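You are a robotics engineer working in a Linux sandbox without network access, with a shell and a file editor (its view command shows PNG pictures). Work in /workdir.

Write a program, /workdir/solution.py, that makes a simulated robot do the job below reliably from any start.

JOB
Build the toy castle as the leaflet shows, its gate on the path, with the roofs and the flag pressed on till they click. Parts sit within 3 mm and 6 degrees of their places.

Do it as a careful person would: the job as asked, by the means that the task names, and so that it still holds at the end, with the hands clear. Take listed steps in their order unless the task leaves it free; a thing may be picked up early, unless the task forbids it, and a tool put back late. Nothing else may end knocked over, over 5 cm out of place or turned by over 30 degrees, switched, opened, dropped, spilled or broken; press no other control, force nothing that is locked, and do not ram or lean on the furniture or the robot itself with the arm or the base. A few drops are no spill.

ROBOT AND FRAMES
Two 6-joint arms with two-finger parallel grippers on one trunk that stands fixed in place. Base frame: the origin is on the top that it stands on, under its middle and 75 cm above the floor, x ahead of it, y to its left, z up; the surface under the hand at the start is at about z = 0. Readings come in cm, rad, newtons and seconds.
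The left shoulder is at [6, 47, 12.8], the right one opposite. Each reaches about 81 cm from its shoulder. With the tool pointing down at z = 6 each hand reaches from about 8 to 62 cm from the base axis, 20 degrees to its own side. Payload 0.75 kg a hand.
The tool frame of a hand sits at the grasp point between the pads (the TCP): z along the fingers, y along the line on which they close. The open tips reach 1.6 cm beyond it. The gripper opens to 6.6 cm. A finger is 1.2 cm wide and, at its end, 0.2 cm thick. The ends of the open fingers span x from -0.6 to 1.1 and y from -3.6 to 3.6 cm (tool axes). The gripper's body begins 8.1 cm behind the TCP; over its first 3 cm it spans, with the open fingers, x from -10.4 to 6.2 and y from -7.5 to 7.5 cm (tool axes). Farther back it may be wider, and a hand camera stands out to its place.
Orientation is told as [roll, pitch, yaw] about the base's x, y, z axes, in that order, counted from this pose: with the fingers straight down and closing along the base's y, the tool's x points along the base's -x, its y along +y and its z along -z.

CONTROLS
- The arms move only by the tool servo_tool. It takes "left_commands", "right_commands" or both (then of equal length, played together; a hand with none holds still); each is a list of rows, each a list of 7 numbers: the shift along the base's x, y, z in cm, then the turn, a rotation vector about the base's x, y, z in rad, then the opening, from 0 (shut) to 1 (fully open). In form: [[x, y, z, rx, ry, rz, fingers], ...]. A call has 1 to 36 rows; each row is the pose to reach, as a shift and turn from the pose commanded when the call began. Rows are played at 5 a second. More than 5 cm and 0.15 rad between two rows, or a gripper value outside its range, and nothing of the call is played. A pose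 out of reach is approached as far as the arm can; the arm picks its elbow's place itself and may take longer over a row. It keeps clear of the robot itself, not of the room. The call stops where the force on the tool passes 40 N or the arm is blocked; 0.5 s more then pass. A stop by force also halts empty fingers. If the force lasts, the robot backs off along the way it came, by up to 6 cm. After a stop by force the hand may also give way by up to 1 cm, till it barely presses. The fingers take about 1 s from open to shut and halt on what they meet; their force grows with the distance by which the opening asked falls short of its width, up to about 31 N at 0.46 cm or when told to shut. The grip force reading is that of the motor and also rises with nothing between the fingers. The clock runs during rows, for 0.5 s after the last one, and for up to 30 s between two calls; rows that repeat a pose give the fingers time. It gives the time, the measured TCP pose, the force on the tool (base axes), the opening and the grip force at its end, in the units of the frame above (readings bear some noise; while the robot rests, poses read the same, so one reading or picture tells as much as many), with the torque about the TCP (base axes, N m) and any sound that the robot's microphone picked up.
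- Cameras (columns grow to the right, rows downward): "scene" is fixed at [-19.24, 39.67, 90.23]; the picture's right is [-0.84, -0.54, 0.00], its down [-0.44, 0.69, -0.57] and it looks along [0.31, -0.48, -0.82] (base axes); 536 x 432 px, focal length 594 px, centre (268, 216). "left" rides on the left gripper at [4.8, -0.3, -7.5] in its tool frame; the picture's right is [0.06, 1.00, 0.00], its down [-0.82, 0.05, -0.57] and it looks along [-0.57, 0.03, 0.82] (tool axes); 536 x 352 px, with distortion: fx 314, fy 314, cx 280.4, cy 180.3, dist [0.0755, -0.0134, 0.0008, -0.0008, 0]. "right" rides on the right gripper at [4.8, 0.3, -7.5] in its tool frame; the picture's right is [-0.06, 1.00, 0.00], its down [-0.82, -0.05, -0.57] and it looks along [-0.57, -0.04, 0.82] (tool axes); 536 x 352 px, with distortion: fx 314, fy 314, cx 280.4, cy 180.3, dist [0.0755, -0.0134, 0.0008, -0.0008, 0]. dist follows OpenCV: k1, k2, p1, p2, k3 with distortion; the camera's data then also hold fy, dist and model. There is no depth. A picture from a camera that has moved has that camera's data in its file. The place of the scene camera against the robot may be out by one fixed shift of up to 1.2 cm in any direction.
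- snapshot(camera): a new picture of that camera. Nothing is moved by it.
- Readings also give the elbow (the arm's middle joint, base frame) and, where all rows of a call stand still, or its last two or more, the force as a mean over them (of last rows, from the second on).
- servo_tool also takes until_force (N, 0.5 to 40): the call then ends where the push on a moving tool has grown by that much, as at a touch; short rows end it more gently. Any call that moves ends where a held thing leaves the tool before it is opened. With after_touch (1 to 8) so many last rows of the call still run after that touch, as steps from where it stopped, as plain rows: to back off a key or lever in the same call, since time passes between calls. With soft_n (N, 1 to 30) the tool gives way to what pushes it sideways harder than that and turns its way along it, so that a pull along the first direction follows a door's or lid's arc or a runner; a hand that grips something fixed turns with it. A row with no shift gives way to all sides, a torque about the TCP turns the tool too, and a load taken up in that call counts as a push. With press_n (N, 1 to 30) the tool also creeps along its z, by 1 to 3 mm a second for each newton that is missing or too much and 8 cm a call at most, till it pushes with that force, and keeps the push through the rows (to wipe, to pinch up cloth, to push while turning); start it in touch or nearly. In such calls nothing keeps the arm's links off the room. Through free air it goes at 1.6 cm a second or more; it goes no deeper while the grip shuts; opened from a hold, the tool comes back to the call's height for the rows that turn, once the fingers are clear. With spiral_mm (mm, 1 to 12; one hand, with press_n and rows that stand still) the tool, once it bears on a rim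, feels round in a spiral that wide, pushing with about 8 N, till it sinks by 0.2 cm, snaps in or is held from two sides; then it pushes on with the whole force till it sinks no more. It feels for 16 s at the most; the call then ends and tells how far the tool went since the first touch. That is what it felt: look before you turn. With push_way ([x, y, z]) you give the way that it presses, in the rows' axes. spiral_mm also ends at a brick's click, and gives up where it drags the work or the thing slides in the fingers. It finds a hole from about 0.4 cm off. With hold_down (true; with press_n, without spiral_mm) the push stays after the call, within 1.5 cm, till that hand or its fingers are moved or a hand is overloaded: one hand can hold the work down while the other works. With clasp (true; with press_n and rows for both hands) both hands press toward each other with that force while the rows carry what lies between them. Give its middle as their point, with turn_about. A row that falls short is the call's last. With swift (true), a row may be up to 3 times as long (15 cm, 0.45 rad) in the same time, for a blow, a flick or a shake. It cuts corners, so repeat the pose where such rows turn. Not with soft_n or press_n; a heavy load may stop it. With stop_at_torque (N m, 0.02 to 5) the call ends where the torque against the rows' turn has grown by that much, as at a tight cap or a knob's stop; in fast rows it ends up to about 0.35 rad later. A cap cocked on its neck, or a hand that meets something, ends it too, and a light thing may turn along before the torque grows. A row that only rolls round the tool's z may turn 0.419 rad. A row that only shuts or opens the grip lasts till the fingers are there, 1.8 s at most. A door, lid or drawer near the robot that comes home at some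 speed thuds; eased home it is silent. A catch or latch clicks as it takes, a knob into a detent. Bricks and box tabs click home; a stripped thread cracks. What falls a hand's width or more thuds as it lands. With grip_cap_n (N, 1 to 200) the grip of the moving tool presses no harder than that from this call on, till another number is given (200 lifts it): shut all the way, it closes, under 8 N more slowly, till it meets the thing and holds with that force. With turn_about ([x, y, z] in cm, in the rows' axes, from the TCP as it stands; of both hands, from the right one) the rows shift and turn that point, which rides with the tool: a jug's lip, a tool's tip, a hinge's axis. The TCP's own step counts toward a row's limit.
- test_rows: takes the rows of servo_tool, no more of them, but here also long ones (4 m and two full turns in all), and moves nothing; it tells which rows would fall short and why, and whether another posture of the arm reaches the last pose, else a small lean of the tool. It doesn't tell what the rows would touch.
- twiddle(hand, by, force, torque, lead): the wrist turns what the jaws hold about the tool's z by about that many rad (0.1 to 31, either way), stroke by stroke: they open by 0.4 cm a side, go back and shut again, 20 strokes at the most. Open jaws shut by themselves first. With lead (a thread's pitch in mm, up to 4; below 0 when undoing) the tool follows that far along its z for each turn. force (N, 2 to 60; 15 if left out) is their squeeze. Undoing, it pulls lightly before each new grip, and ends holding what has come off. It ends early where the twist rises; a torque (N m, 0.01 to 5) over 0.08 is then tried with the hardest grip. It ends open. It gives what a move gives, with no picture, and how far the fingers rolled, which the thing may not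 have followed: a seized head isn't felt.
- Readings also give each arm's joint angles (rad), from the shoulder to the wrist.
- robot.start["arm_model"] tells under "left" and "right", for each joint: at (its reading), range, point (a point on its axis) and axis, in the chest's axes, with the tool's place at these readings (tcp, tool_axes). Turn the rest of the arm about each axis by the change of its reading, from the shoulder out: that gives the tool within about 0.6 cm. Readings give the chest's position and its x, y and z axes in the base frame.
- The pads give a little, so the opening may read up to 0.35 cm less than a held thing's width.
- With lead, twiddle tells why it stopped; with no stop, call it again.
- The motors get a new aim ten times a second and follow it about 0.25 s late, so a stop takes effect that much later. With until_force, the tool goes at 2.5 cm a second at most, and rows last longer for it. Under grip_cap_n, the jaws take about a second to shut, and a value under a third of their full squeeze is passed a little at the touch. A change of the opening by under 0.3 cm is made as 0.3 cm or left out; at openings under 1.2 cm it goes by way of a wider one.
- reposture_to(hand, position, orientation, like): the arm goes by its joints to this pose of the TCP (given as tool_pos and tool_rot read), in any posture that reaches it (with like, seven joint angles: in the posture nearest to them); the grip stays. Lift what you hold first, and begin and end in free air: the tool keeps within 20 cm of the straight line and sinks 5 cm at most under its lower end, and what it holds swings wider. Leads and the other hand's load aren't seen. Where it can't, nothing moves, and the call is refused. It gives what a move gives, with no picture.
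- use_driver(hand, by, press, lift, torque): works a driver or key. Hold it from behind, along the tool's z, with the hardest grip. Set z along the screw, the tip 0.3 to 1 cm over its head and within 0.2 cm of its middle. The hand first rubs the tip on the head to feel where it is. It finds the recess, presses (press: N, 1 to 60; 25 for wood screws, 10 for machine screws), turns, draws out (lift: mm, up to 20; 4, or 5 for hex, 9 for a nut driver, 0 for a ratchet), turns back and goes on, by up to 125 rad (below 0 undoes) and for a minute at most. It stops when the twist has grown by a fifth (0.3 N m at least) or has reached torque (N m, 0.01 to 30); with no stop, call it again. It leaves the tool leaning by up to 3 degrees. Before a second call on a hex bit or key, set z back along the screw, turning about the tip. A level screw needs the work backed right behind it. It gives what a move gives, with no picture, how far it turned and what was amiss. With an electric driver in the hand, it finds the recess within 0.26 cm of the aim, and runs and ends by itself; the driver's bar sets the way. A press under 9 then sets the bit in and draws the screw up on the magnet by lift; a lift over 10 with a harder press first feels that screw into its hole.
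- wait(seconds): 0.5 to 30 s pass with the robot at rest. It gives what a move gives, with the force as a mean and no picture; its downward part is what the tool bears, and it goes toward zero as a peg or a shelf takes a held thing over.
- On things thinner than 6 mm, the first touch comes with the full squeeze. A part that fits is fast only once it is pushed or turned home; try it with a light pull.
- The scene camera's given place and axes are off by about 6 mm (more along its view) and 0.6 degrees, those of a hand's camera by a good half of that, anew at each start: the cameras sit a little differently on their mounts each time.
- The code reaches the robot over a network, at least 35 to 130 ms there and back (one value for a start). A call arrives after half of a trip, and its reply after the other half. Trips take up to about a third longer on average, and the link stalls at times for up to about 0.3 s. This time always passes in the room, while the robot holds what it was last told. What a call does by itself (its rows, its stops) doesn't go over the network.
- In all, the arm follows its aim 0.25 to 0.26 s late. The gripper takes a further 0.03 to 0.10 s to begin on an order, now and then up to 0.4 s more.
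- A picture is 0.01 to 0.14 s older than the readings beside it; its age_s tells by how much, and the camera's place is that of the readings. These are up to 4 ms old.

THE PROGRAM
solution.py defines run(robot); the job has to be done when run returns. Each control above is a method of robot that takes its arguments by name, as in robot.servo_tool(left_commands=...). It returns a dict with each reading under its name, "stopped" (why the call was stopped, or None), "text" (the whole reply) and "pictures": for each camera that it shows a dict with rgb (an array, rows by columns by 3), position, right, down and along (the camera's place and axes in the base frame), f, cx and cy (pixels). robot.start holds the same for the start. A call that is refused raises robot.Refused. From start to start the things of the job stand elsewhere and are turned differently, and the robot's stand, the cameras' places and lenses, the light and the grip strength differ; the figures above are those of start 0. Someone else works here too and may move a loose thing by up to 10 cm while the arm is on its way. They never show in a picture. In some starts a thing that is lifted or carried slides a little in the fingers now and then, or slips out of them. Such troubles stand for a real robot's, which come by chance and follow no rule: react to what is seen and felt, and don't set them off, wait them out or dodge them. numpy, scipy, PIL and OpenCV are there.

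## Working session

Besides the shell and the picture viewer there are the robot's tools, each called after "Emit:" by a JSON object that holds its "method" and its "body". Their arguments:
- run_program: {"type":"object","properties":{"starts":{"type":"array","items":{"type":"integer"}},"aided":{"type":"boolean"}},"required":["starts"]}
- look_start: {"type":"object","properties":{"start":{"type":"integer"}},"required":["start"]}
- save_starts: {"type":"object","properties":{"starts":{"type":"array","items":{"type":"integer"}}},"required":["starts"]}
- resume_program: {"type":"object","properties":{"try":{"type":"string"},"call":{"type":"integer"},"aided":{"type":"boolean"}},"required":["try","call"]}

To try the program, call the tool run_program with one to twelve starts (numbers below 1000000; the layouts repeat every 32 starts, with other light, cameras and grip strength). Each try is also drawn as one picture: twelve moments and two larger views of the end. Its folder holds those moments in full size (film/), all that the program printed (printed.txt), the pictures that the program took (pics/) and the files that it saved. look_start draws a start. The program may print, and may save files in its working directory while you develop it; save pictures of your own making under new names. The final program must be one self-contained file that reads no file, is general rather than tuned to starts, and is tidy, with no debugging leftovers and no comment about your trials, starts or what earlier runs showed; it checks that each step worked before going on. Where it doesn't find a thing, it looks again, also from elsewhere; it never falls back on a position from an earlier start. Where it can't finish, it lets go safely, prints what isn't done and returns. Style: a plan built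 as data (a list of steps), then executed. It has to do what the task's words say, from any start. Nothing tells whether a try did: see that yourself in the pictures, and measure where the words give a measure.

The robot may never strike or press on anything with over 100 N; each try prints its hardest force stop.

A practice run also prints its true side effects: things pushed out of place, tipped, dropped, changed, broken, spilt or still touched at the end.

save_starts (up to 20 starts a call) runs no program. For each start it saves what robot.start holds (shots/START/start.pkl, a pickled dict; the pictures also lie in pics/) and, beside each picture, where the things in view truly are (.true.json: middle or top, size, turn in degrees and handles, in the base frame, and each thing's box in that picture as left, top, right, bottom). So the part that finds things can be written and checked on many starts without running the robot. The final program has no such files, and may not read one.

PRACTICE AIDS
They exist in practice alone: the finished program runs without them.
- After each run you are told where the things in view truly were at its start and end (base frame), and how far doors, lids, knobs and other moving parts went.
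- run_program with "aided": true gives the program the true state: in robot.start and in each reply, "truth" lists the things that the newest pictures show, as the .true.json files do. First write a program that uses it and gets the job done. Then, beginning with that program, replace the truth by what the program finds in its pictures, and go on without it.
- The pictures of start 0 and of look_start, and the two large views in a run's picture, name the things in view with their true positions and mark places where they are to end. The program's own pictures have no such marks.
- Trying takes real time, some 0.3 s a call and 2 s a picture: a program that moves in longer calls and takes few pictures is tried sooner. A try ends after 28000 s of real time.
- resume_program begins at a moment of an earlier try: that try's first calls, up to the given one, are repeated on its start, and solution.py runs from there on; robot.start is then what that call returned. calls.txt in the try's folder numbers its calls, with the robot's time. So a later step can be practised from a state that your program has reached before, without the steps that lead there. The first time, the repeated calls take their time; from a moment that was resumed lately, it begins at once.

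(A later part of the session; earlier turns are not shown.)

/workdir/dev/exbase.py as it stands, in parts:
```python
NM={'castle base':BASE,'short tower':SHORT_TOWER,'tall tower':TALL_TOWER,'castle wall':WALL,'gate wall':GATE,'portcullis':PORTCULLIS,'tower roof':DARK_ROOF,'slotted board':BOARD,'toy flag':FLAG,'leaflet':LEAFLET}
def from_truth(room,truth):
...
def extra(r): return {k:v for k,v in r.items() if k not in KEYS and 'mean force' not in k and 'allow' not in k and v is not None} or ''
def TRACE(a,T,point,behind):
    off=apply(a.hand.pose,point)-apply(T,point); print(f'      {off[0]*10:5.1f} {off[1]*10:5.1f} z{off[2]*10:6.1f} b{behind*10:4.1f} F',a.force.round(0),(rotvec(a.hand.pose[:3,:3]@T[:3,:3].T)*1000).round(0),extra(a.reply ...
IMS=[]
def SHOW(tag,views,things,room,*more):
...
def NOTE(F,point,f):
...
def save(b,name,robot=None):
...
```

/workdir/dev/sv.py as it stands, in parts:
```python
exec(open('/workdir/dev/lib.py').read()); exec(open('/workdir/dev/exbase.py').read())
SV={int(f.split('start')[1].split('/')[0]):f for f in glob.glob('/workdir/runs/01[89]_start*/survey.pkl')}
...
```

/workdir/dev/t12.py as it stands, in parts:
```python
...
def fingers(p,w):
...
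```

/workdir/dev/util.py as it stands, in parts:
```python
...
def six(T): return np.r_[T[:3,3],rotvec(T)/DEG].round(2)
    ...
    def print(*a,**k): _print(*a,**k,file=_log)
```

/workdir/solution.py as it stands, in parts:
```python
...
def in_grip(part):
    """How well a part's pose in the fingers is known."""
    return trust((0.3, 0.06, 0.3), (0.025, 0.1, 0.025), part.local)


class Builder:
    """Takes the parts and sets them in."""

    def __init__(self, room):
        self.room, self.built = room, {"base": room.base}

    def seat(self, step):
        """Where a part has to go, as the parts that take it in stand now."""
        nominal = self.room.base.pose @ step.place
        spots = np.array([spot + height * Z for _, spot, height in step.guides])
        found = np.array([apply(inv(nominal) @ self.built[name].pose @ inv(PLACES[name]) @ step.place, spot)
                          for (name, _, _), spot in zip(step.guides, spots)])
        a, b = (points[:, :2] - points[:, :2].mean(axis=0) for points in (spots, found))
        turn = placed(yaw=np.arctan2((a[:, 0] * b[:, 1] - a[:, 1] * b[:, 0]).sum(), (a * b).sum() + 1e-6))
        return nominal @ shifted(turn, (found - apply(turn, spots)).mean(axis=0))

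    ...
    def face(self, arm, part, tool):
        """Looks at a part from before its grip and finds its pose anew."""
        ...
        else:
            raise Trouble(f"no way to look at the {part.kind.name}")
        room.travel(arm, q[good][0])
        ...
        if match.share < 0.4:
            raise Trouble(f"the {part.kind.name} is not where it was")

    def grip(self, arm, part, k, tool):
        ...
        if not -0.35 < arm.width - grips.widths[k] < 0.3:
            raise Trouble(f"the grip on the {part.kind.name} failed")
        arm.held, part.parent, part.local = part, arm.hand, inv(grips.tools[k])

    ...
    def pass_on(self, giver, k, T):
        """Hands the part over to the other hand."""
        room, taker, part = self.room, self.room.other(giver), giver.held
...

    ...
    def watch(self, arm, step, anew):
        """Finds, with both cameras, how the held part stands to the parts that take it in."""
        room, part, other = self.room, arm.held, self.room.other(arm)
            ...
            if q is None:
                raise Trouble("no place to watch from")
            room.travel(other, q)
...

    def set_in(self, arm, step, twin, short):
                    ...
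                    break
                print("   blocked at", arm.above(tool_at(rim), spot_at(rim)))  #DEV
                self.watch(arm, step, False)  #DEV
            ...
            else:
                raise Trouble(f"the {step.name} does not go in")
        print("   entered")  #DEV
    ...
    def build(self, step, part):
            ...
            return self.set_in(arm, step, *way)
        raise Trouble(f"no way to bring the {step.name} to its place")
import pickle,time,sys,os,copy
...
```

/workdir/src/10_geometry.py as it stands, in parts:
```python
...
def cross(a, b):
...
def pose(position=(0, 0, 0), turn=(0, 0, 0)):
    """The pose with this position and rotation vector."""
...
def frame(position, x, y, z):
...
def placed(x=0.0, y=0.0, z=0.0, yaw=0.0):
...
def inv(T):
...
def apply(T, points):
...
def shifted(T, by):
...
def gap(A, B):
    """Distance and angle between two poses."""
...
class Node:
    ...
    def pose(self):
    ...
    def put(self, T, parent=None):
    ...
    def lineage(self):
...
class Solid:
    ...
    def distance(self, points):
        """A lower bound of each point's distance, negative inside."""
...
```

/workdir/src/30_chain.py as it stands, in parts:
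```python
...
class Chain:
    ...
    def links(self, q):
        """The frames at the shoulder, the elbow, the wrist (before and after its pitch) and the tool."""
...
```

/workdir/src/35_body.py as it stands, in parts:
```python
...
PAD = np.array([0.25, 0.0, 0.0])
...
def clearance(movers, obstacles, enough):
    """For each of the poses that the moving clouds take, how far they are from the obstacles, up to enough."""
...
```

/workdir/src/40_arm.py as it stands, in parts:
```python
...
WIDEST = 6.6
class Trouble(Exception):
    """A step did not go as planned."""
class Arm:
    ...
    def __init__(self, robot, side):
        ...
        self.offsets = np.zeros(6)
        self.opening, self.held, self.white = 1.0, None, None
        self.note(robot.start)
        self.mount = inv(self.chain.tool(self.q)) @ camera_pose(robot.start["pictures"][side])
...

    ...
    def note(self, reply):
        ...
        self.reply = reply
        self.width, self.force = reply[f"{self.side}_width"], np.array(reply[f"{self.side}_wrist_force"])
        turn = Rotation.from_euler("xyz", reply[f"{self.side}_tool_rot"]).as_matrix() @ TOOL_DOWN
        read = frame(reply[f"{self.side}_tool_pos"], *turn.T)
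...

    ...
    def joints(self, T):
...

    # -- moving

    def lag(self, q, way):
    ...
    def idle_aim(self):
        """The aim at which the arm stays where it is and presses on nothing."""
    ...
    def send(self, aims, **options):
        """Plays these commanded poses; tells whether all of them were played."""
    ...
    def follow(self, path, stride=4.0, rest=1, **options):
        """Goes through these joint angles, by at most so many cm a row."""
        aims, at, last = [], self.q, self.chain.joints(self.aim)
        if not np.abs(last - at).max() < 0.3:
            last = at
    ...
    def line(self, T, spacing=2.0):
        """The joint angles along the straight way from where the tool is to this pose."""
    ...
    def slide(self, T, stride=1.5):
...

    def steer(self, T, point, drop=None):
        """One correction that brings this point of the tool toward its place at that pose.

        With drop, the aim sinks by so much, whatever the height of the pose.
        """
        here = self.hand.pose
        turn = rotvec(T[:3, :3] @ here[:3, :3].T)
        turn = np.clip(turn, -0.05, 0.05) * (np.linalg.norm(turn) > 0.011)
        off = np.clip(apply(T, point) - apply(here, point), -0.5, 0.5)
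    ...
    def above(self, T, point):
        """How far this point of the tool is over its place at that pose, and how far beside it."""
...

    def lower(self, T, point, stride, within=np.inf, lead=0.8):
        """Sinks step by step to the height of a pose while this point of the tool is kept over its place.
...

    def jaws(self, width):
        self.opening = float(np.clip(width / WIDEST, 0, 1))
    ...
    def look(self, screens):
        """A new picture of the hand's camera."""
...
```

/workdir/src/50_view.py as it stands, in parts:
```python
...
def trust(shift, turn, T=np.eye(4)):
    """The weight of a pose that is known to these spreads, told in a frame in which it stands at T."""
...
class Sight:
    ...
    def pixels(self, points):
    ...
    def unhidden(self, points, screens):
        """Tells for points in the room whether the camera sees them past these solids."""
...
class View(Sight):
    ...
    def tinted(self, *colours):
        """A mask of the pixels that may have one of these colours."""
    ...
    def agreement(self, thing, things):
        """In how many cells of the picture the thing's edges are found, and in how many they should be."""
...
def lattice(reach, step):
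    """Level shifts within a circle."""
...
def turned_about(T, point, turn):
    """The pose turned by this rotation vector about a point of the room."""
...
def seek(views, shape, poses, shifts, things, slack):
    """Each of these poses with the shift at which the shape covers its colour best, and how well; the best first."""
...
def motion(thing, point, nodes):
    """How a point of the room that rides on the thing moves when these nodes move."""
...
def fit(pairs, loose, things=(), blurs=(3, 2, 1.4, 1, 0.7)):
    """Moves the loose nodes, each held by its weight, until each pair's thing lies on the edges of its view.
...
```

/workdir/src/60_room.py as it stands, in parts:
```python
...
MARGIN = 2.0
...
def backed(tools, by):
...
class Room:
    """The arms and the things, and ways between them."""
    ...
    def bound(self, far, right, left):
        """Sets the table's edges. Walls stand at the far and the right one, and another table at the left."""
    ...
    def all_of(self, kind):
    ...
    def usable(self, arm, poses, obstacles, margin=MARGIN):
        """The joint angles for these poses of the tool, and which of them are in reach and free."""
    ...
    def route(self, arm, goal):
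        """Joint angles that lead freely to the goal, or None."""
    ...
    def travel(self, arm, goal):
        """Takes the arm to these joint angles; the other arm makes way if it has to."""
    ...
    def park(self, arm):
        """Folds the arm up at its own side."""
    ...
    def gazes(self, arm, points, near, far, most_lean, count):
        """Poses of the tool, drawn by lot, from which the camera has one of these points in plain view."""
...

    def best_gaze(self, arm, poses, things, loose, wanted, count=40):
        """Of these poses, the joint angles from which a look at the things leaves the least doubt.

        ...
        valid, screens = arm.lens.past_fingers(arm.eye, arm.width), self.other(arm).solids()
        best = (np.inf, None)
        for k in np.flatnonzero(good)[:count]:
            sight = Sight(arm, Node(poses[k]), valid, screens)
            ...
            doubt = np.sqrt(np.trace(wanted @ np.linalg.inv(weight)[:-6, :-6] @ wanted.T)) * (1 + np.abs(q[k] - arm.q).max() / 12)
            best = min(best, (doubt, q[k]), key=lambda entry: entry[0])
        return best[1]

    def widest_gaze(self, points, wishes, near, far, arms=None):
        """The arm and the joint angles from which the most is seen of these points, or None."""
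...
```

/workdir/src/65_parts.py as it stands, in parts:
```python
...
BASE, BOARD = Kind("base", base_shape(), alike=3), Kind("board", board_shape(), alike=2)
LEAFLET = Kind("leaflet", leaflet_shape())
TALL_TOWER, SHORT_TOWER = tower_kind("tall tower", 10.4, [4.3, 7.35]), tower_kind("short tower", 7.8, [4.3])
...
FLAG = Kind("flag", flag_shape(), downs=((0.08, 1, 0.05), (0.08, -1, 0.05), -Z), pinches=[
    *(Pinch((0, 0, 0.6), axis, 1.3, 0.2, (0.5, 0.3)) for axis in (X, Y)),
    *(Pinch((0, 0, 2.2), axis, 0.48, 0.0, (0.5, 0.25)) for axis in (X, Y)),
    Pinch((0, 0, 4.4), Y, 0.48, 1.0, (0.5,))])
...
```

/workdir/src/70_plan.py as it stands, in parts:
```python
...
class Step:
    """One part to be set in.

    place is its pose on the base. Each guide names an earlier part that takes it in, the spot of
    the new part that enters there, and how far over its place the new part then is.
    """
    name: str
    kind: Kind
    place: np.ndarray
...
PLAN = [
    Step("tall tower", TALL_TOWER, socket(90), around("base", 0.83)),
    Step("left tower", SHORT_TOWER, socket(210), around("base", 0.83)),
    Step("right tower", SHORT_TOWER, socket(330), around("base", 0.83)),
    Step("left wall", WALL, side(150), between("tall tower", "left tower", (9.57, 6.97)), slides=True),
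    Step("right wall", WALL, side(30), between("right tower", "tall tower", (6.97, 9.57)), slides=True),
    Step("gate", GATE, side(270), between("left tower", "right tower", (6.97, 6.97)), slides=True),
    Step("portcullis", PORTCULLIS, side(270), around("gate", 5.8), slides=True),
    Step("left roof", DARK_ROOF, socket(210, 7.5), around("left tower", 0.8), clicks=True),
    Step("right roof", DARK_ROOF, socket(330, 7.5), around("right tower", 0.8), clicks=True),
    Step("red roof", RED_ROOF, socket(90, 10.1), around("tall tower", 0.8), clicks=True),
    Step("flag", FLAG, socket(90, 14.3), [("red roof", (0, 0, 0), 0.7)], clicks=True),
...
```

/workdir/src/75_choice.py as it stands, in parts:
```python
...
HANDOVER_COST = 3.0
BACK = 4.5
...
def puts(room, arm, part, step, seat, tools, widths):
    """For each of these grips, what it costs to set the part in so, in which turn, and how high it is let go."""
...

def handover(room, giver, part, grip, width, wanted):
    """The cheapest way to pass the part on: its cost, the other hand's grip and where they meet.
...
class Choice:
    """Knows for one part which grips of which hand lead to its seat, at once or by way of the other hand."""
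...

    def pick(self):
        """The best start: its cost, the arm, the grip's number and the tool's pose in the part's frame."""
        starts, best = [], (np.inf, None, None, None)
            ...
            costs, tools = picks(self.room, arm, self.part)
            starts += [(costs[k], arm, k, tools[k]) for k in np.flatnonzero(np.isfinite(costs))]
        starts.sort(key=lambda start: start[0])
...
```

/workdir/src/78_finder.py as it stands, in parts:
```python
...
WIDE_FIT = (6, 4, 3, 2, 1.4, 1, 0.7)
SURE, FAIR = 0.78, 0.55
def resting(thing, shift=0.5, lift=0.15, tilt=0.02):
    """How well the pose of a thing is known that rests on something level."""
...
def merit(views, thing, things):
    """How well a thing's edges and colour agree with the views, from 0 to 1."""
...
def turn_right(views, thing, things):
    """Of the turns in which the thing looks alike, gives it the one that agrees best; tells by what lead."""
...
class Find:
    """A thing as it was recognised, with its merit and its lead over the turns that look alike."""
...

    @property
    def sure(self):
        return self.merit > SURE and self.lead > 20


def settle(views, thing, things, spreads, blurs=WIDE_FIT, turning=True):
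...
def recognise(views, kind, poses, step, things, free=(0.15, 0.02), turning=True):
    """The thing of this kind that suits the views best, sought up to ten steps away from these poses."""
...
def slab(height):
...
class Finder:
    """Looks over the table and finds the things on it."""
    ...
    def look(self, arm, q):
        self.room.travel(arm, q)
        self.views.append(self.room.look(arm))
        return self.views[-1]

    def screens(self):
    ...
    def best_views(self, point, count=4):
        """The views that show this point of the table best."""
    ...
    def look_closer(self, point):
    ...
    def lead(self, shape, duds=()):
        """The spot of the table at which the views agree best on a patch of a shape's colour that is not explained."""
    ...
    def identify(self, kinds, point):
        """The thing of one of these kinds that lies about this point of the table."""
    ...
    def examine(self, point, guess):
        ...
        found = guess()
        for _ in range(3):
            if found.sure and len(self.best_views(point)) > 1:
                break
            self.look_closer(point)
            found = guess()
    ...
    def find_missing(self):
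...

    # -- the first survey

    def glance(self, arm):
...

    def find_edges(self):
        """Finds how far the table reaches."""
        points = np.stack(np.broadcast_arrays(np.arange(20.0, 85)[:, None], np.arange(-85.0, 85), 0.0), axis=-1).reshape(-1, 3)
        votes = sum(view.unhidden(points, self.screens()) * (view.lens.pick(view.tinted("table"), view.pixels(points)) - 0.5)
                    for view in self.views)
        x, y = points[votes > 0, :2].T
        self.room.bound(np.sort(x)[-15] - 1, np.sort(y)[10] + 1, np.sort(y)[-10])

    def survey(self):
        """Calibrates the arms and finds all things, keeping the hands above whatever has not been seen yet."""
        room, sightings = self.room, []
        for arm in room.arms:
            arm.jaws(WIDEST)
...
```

```bash
cd /workdir; python3 - <<'E'
s=open('src/40_arm.py').read()
s=s.replace('''        self.width, self.force = reply[f"{self.side}_width"], np.array(reply[f"{self.side}_wrist_force"])
''','''        self.width = reply[f"{self.side}_width"]
        self.clicked = self.clicked or "click" in str(reply.get("sound", ""))
''')
s=s.replace("self.opening, self.held, self.white = 1.0, None, None","self.opening, self.held, self.white = 1.0, None, None\n        self.clicked, self.free_push = False, None")
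s=s.replace('''    # -- moving
''','''    def push(self):
        """The upward force on the tool that would explain the shoulder's torque, friction included."""
        shoulder = self.chain.links(self.q)[0]
        lever = self.chain.tool(self.q)[:3, 3] - shoulder[:3, 3]
        torque = cross(lever, self.reply[f"{self.side}_wrist_force"]) + 100 * np.array(self.reply[f"{self.side}_moment"])
        return torque @ shoulder[:3, 1] / (cross(lever, Z) @ shoulder[:3, 1])

    # -- moving
''')
s=s.replace('''        aims, at, last = [], self.q, self.chain.joints(self.aim)
''','''        aims, at, last, self.free_push = [], self.q, self.chain.joints(self.aim), None
''')
s=s.replace('''    def steer(self, T, point, drop=None):
        """One correction that brings this point of the tool toward its place at that pose.

        With drop, the aim sinks by so much, whatever the height of the pose.
        """''','''    def steer(self, T, point, drop=None, askew=0.011):
        """One correction that brings this point of the tool toward its place at that pose.

        With drop, the aim sinks by so much, whatever the height of the pose. The tool is turned
        only if it stands more askew than told.
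        """''').replace("turn = np.clip(turn, -0.05, 0.05) * (np.linalg.norm(turn) > 0.011)","turn = 0.7 * np.clip(turn, -0.05, 0.05) * (np.linalg.norm(turn) > askew)")
i=s.index('    def lower('); j=s.index('    def jaws(')
s=s[:i]+'''    def lower(self, T, point, stride, within=np.inf, firm=7.0):
        """Sinks step by step to the height of a pose while this point of the tool is kept over its place.

        It lingers while the point is farther aside than within. It tells whether it got down;
        it ends early where the hand has stopped and pushes so firmly.
        """
        behind, lingered = 0.0, 0
        for _ in range(150):
            height, aside = self.above(T, point)
            more = self.push() - (self.push() if self.free_push is None else self.free_push)
            if height < 0.06 or behind > 1.3 + firm / 15 or (behind > 0.35 and more > firm):
                break
            lingered = lingered + 1 if aside > within and lingered < 4 and behind < 0.3 else 0
            drop = 0.02 if lingered else min(stride, max(0.6 * height, 0.1 + behind / 3))
            self.steer(T, point, drop + min(behind / 4, 0.1), 0.025 if within < np.inf else 0.011)
            sunk = height - self.above(T, point)[0]
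            behind = max(0.0, behind + drop + min(behind / 4, 0.1) - sunk)
            if sunk > 0.06 and (self.free_push is None or self.free_push < self.push() < self.free_push + 3):
                self.free_push = self.push()
            TRACE(self, T, point, behind)  #DEV
        return height < 0.06

    def press(self, force):
        """Presses straight down with this force."""
        self.send([self.aim] * 12, press_n=force, push_way=[0, 0, -1])
        print("   pressed", force, self.hand.pose[:3, 3], self.push(), self.reply["text"])  #DEV
        self.aim = self.idle_aim()

'''+s[j:]
open('src/40_arm.py','w').write(s)

s=open('src/78_finder.py').read()
i=s.index('    def find_edges'); j=s.index('    def survey')
s=s[:i]+'''    def find_edges(self):
        """Finds how far the table has been seen to reach."""
        xs, ys = np.arange(20.0, 85), np.arange(-85.0, 85)
        points = np.stack(np.broadcast_arrays(xs[:, None], ys, 0.0), axis=-1).reshape(-1, 3)
        votes = sum(view.unhidden(points, self.screens()) * (
            view.lens.pick(view.tinted("table") & ~view.tinted("grey", "black"), view.pixels(points)) - 0.5)
            for view in self.views).reshape(len(xs), len(ys))
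        rows, columns = np.sign(votes[:, np.abs(ys) < 54]).sum(1) > 8, np.sign(votes[xs < 58]).sum(0) > 4
        self.room.bound(xs[(xs > 59) & ~rows].min(initial=80) - 1.5, ys[(ys < -57) & ~columns].max(initial=-80) + 1.5,
                        ys[(ys > 54) & ~columns].min(initial=80) - 1)

'''+s[j:]
s=s.replace('''        for _ in range(3):
            if found.sure and len(self.best_views(point)) > 1:
                break
''','''        for looks in range(3):
            if found.merit > SURE - 0.07 * looks and found.lead > 20 and len(self.best_views(point)) > 1:
                break
''').replace('''
    @property
    def sure(self):
        return self.merit > SURE and self.lead > 20
''','')
s=s.replace('''        self.room.travel(arm, q)
        self.views.append(self.room.look(arm))
        return self.views[-1]
''','''        """Takes a picture at these joint angles, or from as near to them as the arm gets."""
        try:
            self.room.travel(arm, q)
        except Trouble as trouble:
            print("Looking from elsewhere:", trouble)
        self.views.append(self.room.look(arm))
        return self.views[-1]
''')
s=s.replace('''    # -- the first survey
''','''    def review(self, point):
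        """Looks anew about this point, where something has changed, and finds again whatever has moved."""
        room, self.views = self.room, []
        room.unseen = slab(11)
        try:
            for spread, near, far in ((12, 36, 48), (8, 28, 40)):
                points = point * (1, 1, 0) + lattice(spread, spread / 3)
                gaze = room.widest_gaze(points, np.ones(len(points)), near, far)
                if gaze:
                    self.look(*gaze)
            for thing in sorted(room.things, key=lambda thing: len(thing.lineage())):
                if thing.parent not in [room.base] + [arm.hand for arm in room.arms] and thing.kind is not LEAFLET:
                    self.confirm(thing)
            self.find_missing()
        finally:
            room.unseen = []

    def confirm(self, thing):
        """Follows a thing that has moved a little, and forgets one that is not where it was."""
        room, point = self.room, apply(thing.pose, thing.shape.solid.middle) * (1, 1, 0)
        others = [t for t in room.things if t is not thing]
        views = [view for view in self.views if view.agreement(thing, room.things)[1] > 25]
        if not views or merit(views, thing, others) > SURE:
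            return
        found = recognise(views, thing.kind, [thing.pose], 0.12, others, turning=False)
        if found.merit < FAIR + 0.05 and thing.kind in (BASE, BOARD):
            self.look_closer(point)
            room.things = [t for t in room.things if thing not in t.lineage()]
            spot = self.lead(thing.shape)
            found = Find() if spot is None else self.identify([thing.kind], spot)
            room.things = others + [thing]
        NOTE(self, point, found)  #DEV
        if found.merit > FAIR + 0.05:
            thing.put(found.thing.pose, thing.parent)
        elif thing.kind is not BASE:
            room.things = [t for t in room.things if thing not in t.lineage()]

    # -- the first survey
''')
open('src/78_finder.py','w').write(s)

s=open('src/70_plan.py').read()
s=s.replace('''    place is its pose on the base.''','''    Steps under one number of the leaflet may be taken in any order.
    place is its pose on the base.''').replace("    name: str\n    kind","    number: int\n    name: str\n    kind")
for n,names in ((2,['tall tower','left tower','right tower']),(3,['left wall','right wall']),(4,['gate']),(5,['portcullis']),(6,['left roof','right roof','red roof']),(7,['flag'])):
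    for name in names: s=s.replace(f'Step("{name}"',f'Step({n}, "{name}"')
open('src/70_plan.py','w').write(s)
E
cat > src/80_builder.py <<'E'


# ---------------------------------------------------------------- building

PLACES = {"base": np.eye(4), **{step.name: step.place for step in PLAN}}
LOOKOUTS = ((4, 10), (3, 12), (2, 8), (4, 14), (0, 10), (0, 14), (0, 7), (0, BACK))


def in_grip(part):
    """How well a part's pose in the fingers is known."""
    return trust((0.3, 0.06, 0.3), (0.025, 0.1, 0.025), part.local)


def follow_slip(views, part, things):
    """Finds a held part anew if it has slid or turned between the fingers."""
    hand, others = part.parent.pose, [thing for thing in things if thing is not part]
    poses = [turned_about(part.pose, apply(hand, PAD + Z), angle * hand[:3, 1]) for angle in np.arange(-7, 8) * 0.08]
    found = seek(views, part.shape, poses, lattice(1.6, 0.12) @ hand[:3, [0, 2, 1]].T, others, 0.06)
    tries = []
    for bonus, local in [(8, part.local)] + [(0, inv(hand) @ T) for _, T in found[:2]]:
        part.local = local
        fit([(view, part) for view in views], {part: in_grip(part)}, things, WIDE_FIT[1:])
        tries.append((bonus + sum(view.agreement(part, things) for view in views) @ (1.0, -0.6), part.local))
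    part.local = max(tries, key=lambda entry: entry[0])[1]


class Builder:
    """Takes the parts and sets them in."""

    def __init__(self, room):
        self.room, self.built = room, {"base": room.base}
        self.failed_grips, self.scene = [], room.base.pose[:3, 3]

    def seat(self, step):
        """Where a part has to go, as the parts that take it in stand now."""
        nominal = self.room.base.pose @ step.place
        spots = np.array([spot + height * Z for _, spot, height in step.guides])
        found = np.array([apply(inv(nominal) @ self.built[name].pose @ inv(PLACES[name]) @ step.place, spot)
                          for (name, _, _), spot in zip(step.guides, spots)])
        a, b = (points[:, :2] - points[:, :2].mean(axis=0) for points in (spots, found))
        turn = placed(yaw=np.arctan2((a[:, 0] * b[:, 1] - a[:, 1] * b[:, 0]).sum(), (a * b).sum() + 1e-6))
        return nominal @ shifted(turn, (found - apply(turn, spots)).mean(axis=0) * (1, 1, 0))

    # -- taking

    def spot(self, arm, part, views, reach):
        """Finds a part, and the things next to it, as they stand to this arm's hand."""
        room, giver, before = self.room, self.room.other(arm), part.pose
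        views.insert(0, room.look(arm))
        others = [thing for thing in room.things if thing is not part]
        across = views[0].camera.pose[:3, :3].T if giver.held is part else np.eye(3)
        (_, T), = seek(views[:1], part.shape, [before], lattice(reach, 0.12) @ across, others, 0.06)
        if giver.held is part:
            giver.hand.local = T @ inv(before) @ giver.hand.local
            loose = {giver.hand: trust(0.4, 0.02)}
            fit([(views[0], part)], loose, room.things, WIDE_FIT[1:4])
            follow_slip([views[0], views[-1]], part, room.things)
            fit([(views[0], part), (views[-1], part)], {**loose, part: in_grip(part)}, room.things)
        else:
            near = [t for t in others if t.parent is None and t.kind not in (BASE, LEAFLET)
                    and t.shape.bulk.distance(apply(inv(t.pose), before[None, :3, 3]))[0] < 9]
            if reach > 1 and near:
                fit([(views[0], t) for t in near], {t: resting(t, 0.2, 0.1, 0.005) for t in near}, room.things, WIDE_FIT[1:])
            part.put(T, part.parent)
            tilt = 0.05 if part.kind is FLAG else 0.02
            fit([(views[0], part)], {part: resting(part, 0.3, 0.2, tilt)}, room.things, WIDE_FIT[1:])
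        found = merit(views[:1], part, others)
        SHOW("spot", views[:1], [part], room, round(found, 2), six(inv(before) @ part.pose))  #DEV
        if found < FAIR:
            part.put(before, part.parent)
            raise Trouble(f"the {part.kind.name} is not where it was")

    def face(self, arm, part, tool):
        """Goes to where the hand has a part in view, some way back from its grip."""
        room = self.room
        if arm.opening < 1:
            arm.jaws(WIDEST)
        poses = np.array([part.pose @ tool @ pose((aside, 0, -back)) for aside, back in LOOKOUTS])
        obstacles = room.obstacles(arm, alone=not room.other(arm).held)
        for margin in (MARGIN, 0.3):
            q, good = room.usable(arm, poses, obstacles, margin)
            if good.any():
                return room.travel(arm, q[good][0])
        raise Trouble(f"no way to look at the {part.kind.name}")

    def grip(self, arm, part, k, tool):
        """Closes in on a part, looking twice on the way, and shuts the fingers on it."""
        grips, giver = part.kind.grips, self.room.other(arm)
        askew = gap(tool, grips.tools[k])[1] > 0.01
        self.face(arm, part, tool)
        views = [self.room.look(giver)] if giver.held is part else []
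        self.spot(arm, part, views, 1.5)
        if part.parent is None and part.kind in (TALL_TOWER, SHORT_TOWER):
            before = part.local
            turn_right(views, part, self.room.things)
            if gap(before, part.local)[1] > 0.1:
                raise Trouble(f"the {part.kind.name} is turned otherwise than it seemed")
        arm.slide(shifted(backed(part.pose @ tool, BACK), 0.3 * Z), 3.0)
        arm.slide(shifted(backed(part.pose @ tool, 3.0), 0.3 * Z))
        self.spot(arm, part, views, 0.8)
        there = part.pose @ tool
        arm.jaws(min(grips.spans[k] + 2 * askew, WIDEST))
        arm.slide(shifted(backed(there, 1.5), 0.4 * Z))
        arm.steer(shifted(backed(there, 1.5), 0.4 * Z), grips.spots[k], 0.0)
        arm.slide(shifted(there, 0.35 * Z))
        arm.lower(there, grips.spots[k], 0.2, within=0.1, firm=5)
        off = inv(there) @ arm.hand.pose
        if np.linalg.norm(off[:3, 3]) > 0.6:
            raise Trouble(f"the fingers do not get round the {part.kind.name}")
        arm.jaws(0.0)
        print("   gripped", arm.width, grips.widths[k], six(off), extra(arm.reply))  #DEV
        if not max(grips.widths[k] - 0.4, 0.06) < arm.width < grips.widths[k] + 0.3:
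            raise Trouble(f"the grip on the {part.kind.name} failed")
        arm.held, part.parent, part.local = part, arm.hand, inv(grips.tools[k] @ pose(off[:3, 3] * (1, 0, 1)))
        self.held_width = arm.width

    def check_hold(self, arm):
        if arm.width < max(0.5 * self.held_width, self.held_width - 1.0):
            self.scene, name = arm.hand.pose[:3, 3], arm.held.kind.name
            self.room.things.remove(arm.held)
            arm.held = None
            raise Trouble(f"the {name} slipped out of the fingers")

    def take(self, steps):
        """Picks up the part for that one of these steps which is easiest."""
        room, best = self.room, (np.inf,)
        for step, part in ((step, part) for step in steps for part in room.all_of(step.kind)):
            if best[0] > 5 and part not in self.built.values():
                shunned = [(arm, k) for one, arm, k in self.failed_grips if one is part]
                best = min(best, (*Choice(room, part, step, self.seat(step)).pick(shunned), step, part), key=lambda entry: entry[0])
        if best[0] == np.inf:
            raise Trouble(f"there is no part for the {steps[0].name}, or no grip leads to its place")
        cost, arm, k, tool, step, part = best
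        print("=====", step.name, "pick", arm.side, round(cost, 1), six(tool))  #DEV
        self.scene = part.pose[:3, 3]
        self.failed_grips.append((part, arm, k))
        room.park(room.other(arm))
        self.grip(arm, part, k, tool)
        self.failed_grips.pop()
        self.lift(arm)
        return arm, step

    def lift(self, arm):
        """Lifts the held part straight up, by 3 cm or until it is free of what is round it."""
        heights = np.arange(3, 13.0)
        poses = np.array([shifted(arm.held.pose, height * Z) for height in heights])
        free = clearance([(arm.held.shape.cloud, poses)], self.room.obstacles(arm, alone=True), 0.6) >= 0.6
        arm.slide(shifted(arm.hand.pose, heights[free.argmax()] * Z))
        self.check_hold(arm)

    def pass_on(self, giver, k, T):
        """Hands the part over to the other hand."""
        room, taker, part = self.room, self.room.other(giver), giver.held
        room.travel(giver, giver.joints(T @ inv(part.local)))
        self.check_hold(giver)
        self.grip(taker, part, k, part.kind.grips.tools[k])
        self.let_go(giver)
        return taker

    def let_go(self, arm):
        arm.held = None
        arm.send([arm.idle_aim()])
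        arm.jaws(arm.width + 1.3)
        arm.slide(backed(arm.hand.pose, BACK))

    # -- setting in

    def lookout(self, arm, step):
        """Takes the other hand to where it sees best how the held part stands to its guides."""
        room, part, other = self.room, arm.held, self.room.other(arm)
        guides = [self.built[name] for name, _, _ in step.guides]
        spots = [apply(self.seat(step), spot + height * Z) for _, spot, height in step.guides]
        known = {**{guide: trust(0.05, 0.01) for guide in guides}, part: 16 * in_grip(part), room.base: trust(0.08, 0.002)}
        rows = np.vstack([(motion(part, point, list(known)) - motion(guide, point, list(known))) * [[1], [1], [0.3]]
                          for guide, point in zip(guides, spots)])
        if other.opening < 1:
            other.jaws(WIDEST)
        for near, far, lean in ((16, 27, 1.2), (20, 38, 1.4), (25, 50, 1.5)):
            poses = room.gazes(other, np.mean(spots, axis=0), near, far, lean, 900)
            for q in room.best_gazes(other, poses, list(known), known, rows)[:3]:
                path = room.route(other, q)
                if path is not None and other.follow(path):
                    return
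        raise Trouble("no place to watch from")

    def watch(self, arm, step):
        """Finds, with both cameras, how the held part stands to the parts that take it in."""
        room, part, base = self.room, arm.held, self.room.base
        guides = [guide for guide in {self.built[name] for name, _, _ in step.guides} if guide is not base]
        views, before = [room.look(room.other(arm)), room.look(arm)], inv(self.seat(step)) @ part.pose
        loose = {base: trust(0.3, 0.008), views[0].hand: trust(0.3, 0.01)}
        loose.update({guide: trust((0.06, 0.06, 0.03), (0.004, 0.004, 0.03)) for guide in guides})
        fit(list(itertools.product(views, guides + [base])), loose, room.things, WIDE_FIT)
        follow_slip(views, part, room.things)
        fit(list(itertools.product(views, guides + [base, part])), {**loose, part: in_grip(part)}, room.things)
        merits = [merit(views, thing, room.things) for thing in [part] + (guides or [base])]
        SHOW("watch", views, [part, base] + guides, room, np.round(merits, 2), six(inv(self.seat(step)) @ part.pose @ inv(before)))  #DEV
        if min(merits) < FAIR:
            raise Trouble(f"the {step.name} and its place are not seen as expected")

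    def set_in(self, arm, step, twin, short):
        """Lowers the held part into its place; short tells how far it is to slide down by itself."""
        room, part = self.room, arm.held
        rims = sorted({height for _, _, height in step.guides}, reverse=True)

        def tool_at(height):
            return shifted(self.seat(step) @ twin, height * Z) @ inv(part.local)

        def spot_at(rim):
            spots = [spot for _, spot, height in step.guides if height == rim]
            return apply(part.local @ inv(twin), np.mean(spots, axis=0))

        def enter(rim):
            arm.lower(tool_at(rim + 0.6), spot_at(rim), 0.5)
            return arm.lower(tool_at(max(rim - 0.45, 0.45)), spot_at(rim), 0.12, within=0.05)

        def sink():
            arm.lower(tool_at(short + 0.3), spot_at(rims[-1]), 0.6)
            if not short:
                arm.lower(tool_at(-1.5), spot_at(rims[-1]), 0.2, firm=5)
            for force in (15, 22, 30) if step.clicks else ():
                if not arm.clicked:
                    arm.press(force)
            print("   sunk", arm.above(tool_at(short), spot_at(rims[-1])), arm.clicked)  #DEV
            return arm.clicked if step.clicks else arm.above(tool_at(short), spot_at(rims[-1]))[0] < 0.45

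        self.scene = self.seat(step)[:3, 3]
        room.travel(arm, arm.joints(tool_at(rims[0] + 2.6)))
        for attempt in range(5):
            self.check_hold(arm)
            if attempt % 2 == 0:
                self.lookout(arm, step)
            self.watch(arm, step)
            arm.slide(tool_at(rims[0] + 1.2))
            arm.clicked = False
            if all(enter(rim) for rim in rims) and sink():
                break
            print("   blocked at", arm.above(tool_at(0), spot_at(rims[-1])))  #DEV
            self.check_hold(arm)
            arm.send([arm.idle_aim()])
            arm.slide(shifted(arm.hand.pose, (rims[0] + 1.8 - arm.above(tool_at(0), spot_at(rims[0]))[0]) * Z))
        else:
            raise Trouble(f"the {step.name} does not go in")
        self.check_hold(arm)
        part.put(self.seat(step), room.base)
        self.built[step.name] = part
        self.let_go(arm)
        self.inspect([step], [room.look(room.other(arm)), room.look(arm)])

    def inspect(self, steps, views):
        """Checks that the parts of these steps sit in their places."""
        room, base = self.room, self.room.base
        standing = list(self.built.values())
        hands = {view.hand: trust(0.3, 0.01) for view in views}
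        parts = [self.built[step.name] for step in steps]
        fit(list(itertools.product(views, standing)), hands, room.things, WIDE_FIT[1:])
        fit(list(itertools.product(views, standing)), {**hands, **{part: trust(0.3, 0.05) for part in parts}}, room.things, WIDE_FIT[1:])
        for step, part in zip(steps, parts):
            found, (shift, turn) = merit(views, part, room.things), gap(step.place, part.local)
            SHOW("seated", views, [part, base], room, round(found, 2), six(inv(step.place) @ part.local), six(part.local))  #DEV

    def bring(self, arm, step):
        """Brings the held part to its place, by way of the other hand if that is easier."""
        part = arm.held
        for _ in range(4):
            grip, seat = inv(part.local), self.seat(step)
            (cost,), (way,) = puts(self.room, arm, part, step, seat, grip[None], np.array([arm.width]))
            if cost > HANDOVER_COST + 2:
                choice = Choice(self.room, part, step, seat)
                further, k, T = choice.pass_on(arm, grip, arm.width, False)
                if min(cost, further) == np.inf:
                    further, k, T = choice.pass_on(arm, grip, arm.width, True)
                if further < cost:
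                    print("  handover", round(further, 1), six(part.kind.grips.tools[k]), six(T))  #DEV
                    arm = self.pass_on(arm, k, T)
                    continue
            if way is None:
                break
            print("  put", round(cost, 1), way[1])  #DEV
            return self.set_in(arm, step, *way)
        raise Trouble(f"no way to bring the {step.name} to its place")

    def withdraw(self):
        """Takes the hands up from the table, and opens those that hold nothing."""
        for arm in sorted(self.room.arms, key=lambda arm: arm.held is not None):
            if not arm.held:
                arm.jaws(min(arm.width + 1.3, WIDEST))
                path = arm.line(backed(arm.hand.pose, BACK))
                if arm.hand.pose[2, 3] < 25 and arm.chain.room(path).min() > 0:
                    arm.follow(path, 1.5)
                arm.jaws(WIDEST)

    def go_on(self):
        """Does one more step of the leaflet."""
        steps = [step for step in PLAN if step.name not in self.built]
        steps = [step for step in steps if step.number == steps[0].number]
        for arm in self.room.arms:
            if arm.held:
                return self.bring(arm, next(step for step in steps if step.kind is arm.held.kind))
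        return self.bring(*self.take(steps))
E
python3 - <<'E'
s=open('/workdir/src/60_room.py').read()
s=s.replace('''    def best_gaze(self, arm, poses, things, loose, wanted, count=40):
        """Of these poses, the joint angles from which a look at the things leaves the least doubt.''','''    def best_gazes(self, arm, poses, things, loose, wanted, count=40):
        """Joint angles for some of these poses; first those from which a look at the things leaves the least doubt.''')
s=s.replace("        best = (np.inf, None)\n        for k in np.flatnonzero(good)[:count]:","        ranked = []\n        for k in np.flatnonzero(good)[:count]:")
s=s.replace("            best = min(best, (doubt, q[k]), key=lambda entry: entry[0])\n        return best[1]","            ranked.append((doubt, k))\n        return [q[k] for _, k in sorted(ranked)]")
open('/workdir/src/60_room.py','w').write(s)
s=open('/workdir/src/75_choice.py').read()
s=s.replace('''    def pick(self):
        """The best start: its cost, the arm, the grip's number and the tool's pose in the part's frame."""''','''    def pick(self, shunned=()):
        """The best start: its cost, the arm, the grip's number and the tool's pose in the part's frame."""''')
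s=s.replace("starts += [(costs[k], arm, k, tools[k])","starts += [(costs[k] + 1.5 * shunned.count((arm, k)), arm, k, tools[k])")
open('/workdir/src/75_choice.py','w').write(s)
s=open('/workdir/dev/exbase.py').read()
s=s.replace("F',a.force.round(0),","P{a.push():5.1f}/{a.free_push or 0:4.1f}',")
open('/workdir/dev/exbase.py','w').write(s)
E
cat > dev/ex14.py <<'E'
def go(F,b,last=99):
    import traceback; room=F.room; robot=room.robot
    for n in range(16):
        if len(b.built)>len(PLAN): break
        print('SAVED',n,'t',max(a.reply['time'] for a in room.arms),'cpu',round(time.process_time())); keep=F.views; F.views=[]; save((F,b),f's{n}.pkl',robot)
        try: b.go_on()
        except Trouble as t:
            print('TROUBLE',t)
            try: b.withdraw(); F.review(b.scene)
            except Exception: print(traceback.format_exc()); return
        except Exception: print(traceback.format_exc()); return
def run(robot):
    import traceback
    room=Room(robot); F=Finder(room)
    try: F.survey()
    except Exception: print(traceback.format_exc()); return
    print('edges',room.edges,'things',len(room.things),'views',len(F.views)); save(F,'survey.pkl',robot)
    go(F,Builder(room))
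E
python3 dev/t32.py 0 32 35 47 60 | grep float; dev/mk.sh dev/ex14.py
```

```text
(np.float64(72.5), np.float64(-72.5), np.float64(54.0)) (74.5, -74, 54)
(np.float64(73.5), np.float64(-72.5), np.float64(54.0)) (75, -74, 54)
(np.float64(74.5), np.float64(-72.5), np.float64(55.0)) (75, -73.5, 55)
(np.float64(73.5), np.float64(-62.5), np.float64(65.0)) (76, -63.5, 65)
(np.float64(64.5), np.float64(-62.5), np.float64(64.0)) (65, -63.5, 65.5)
```

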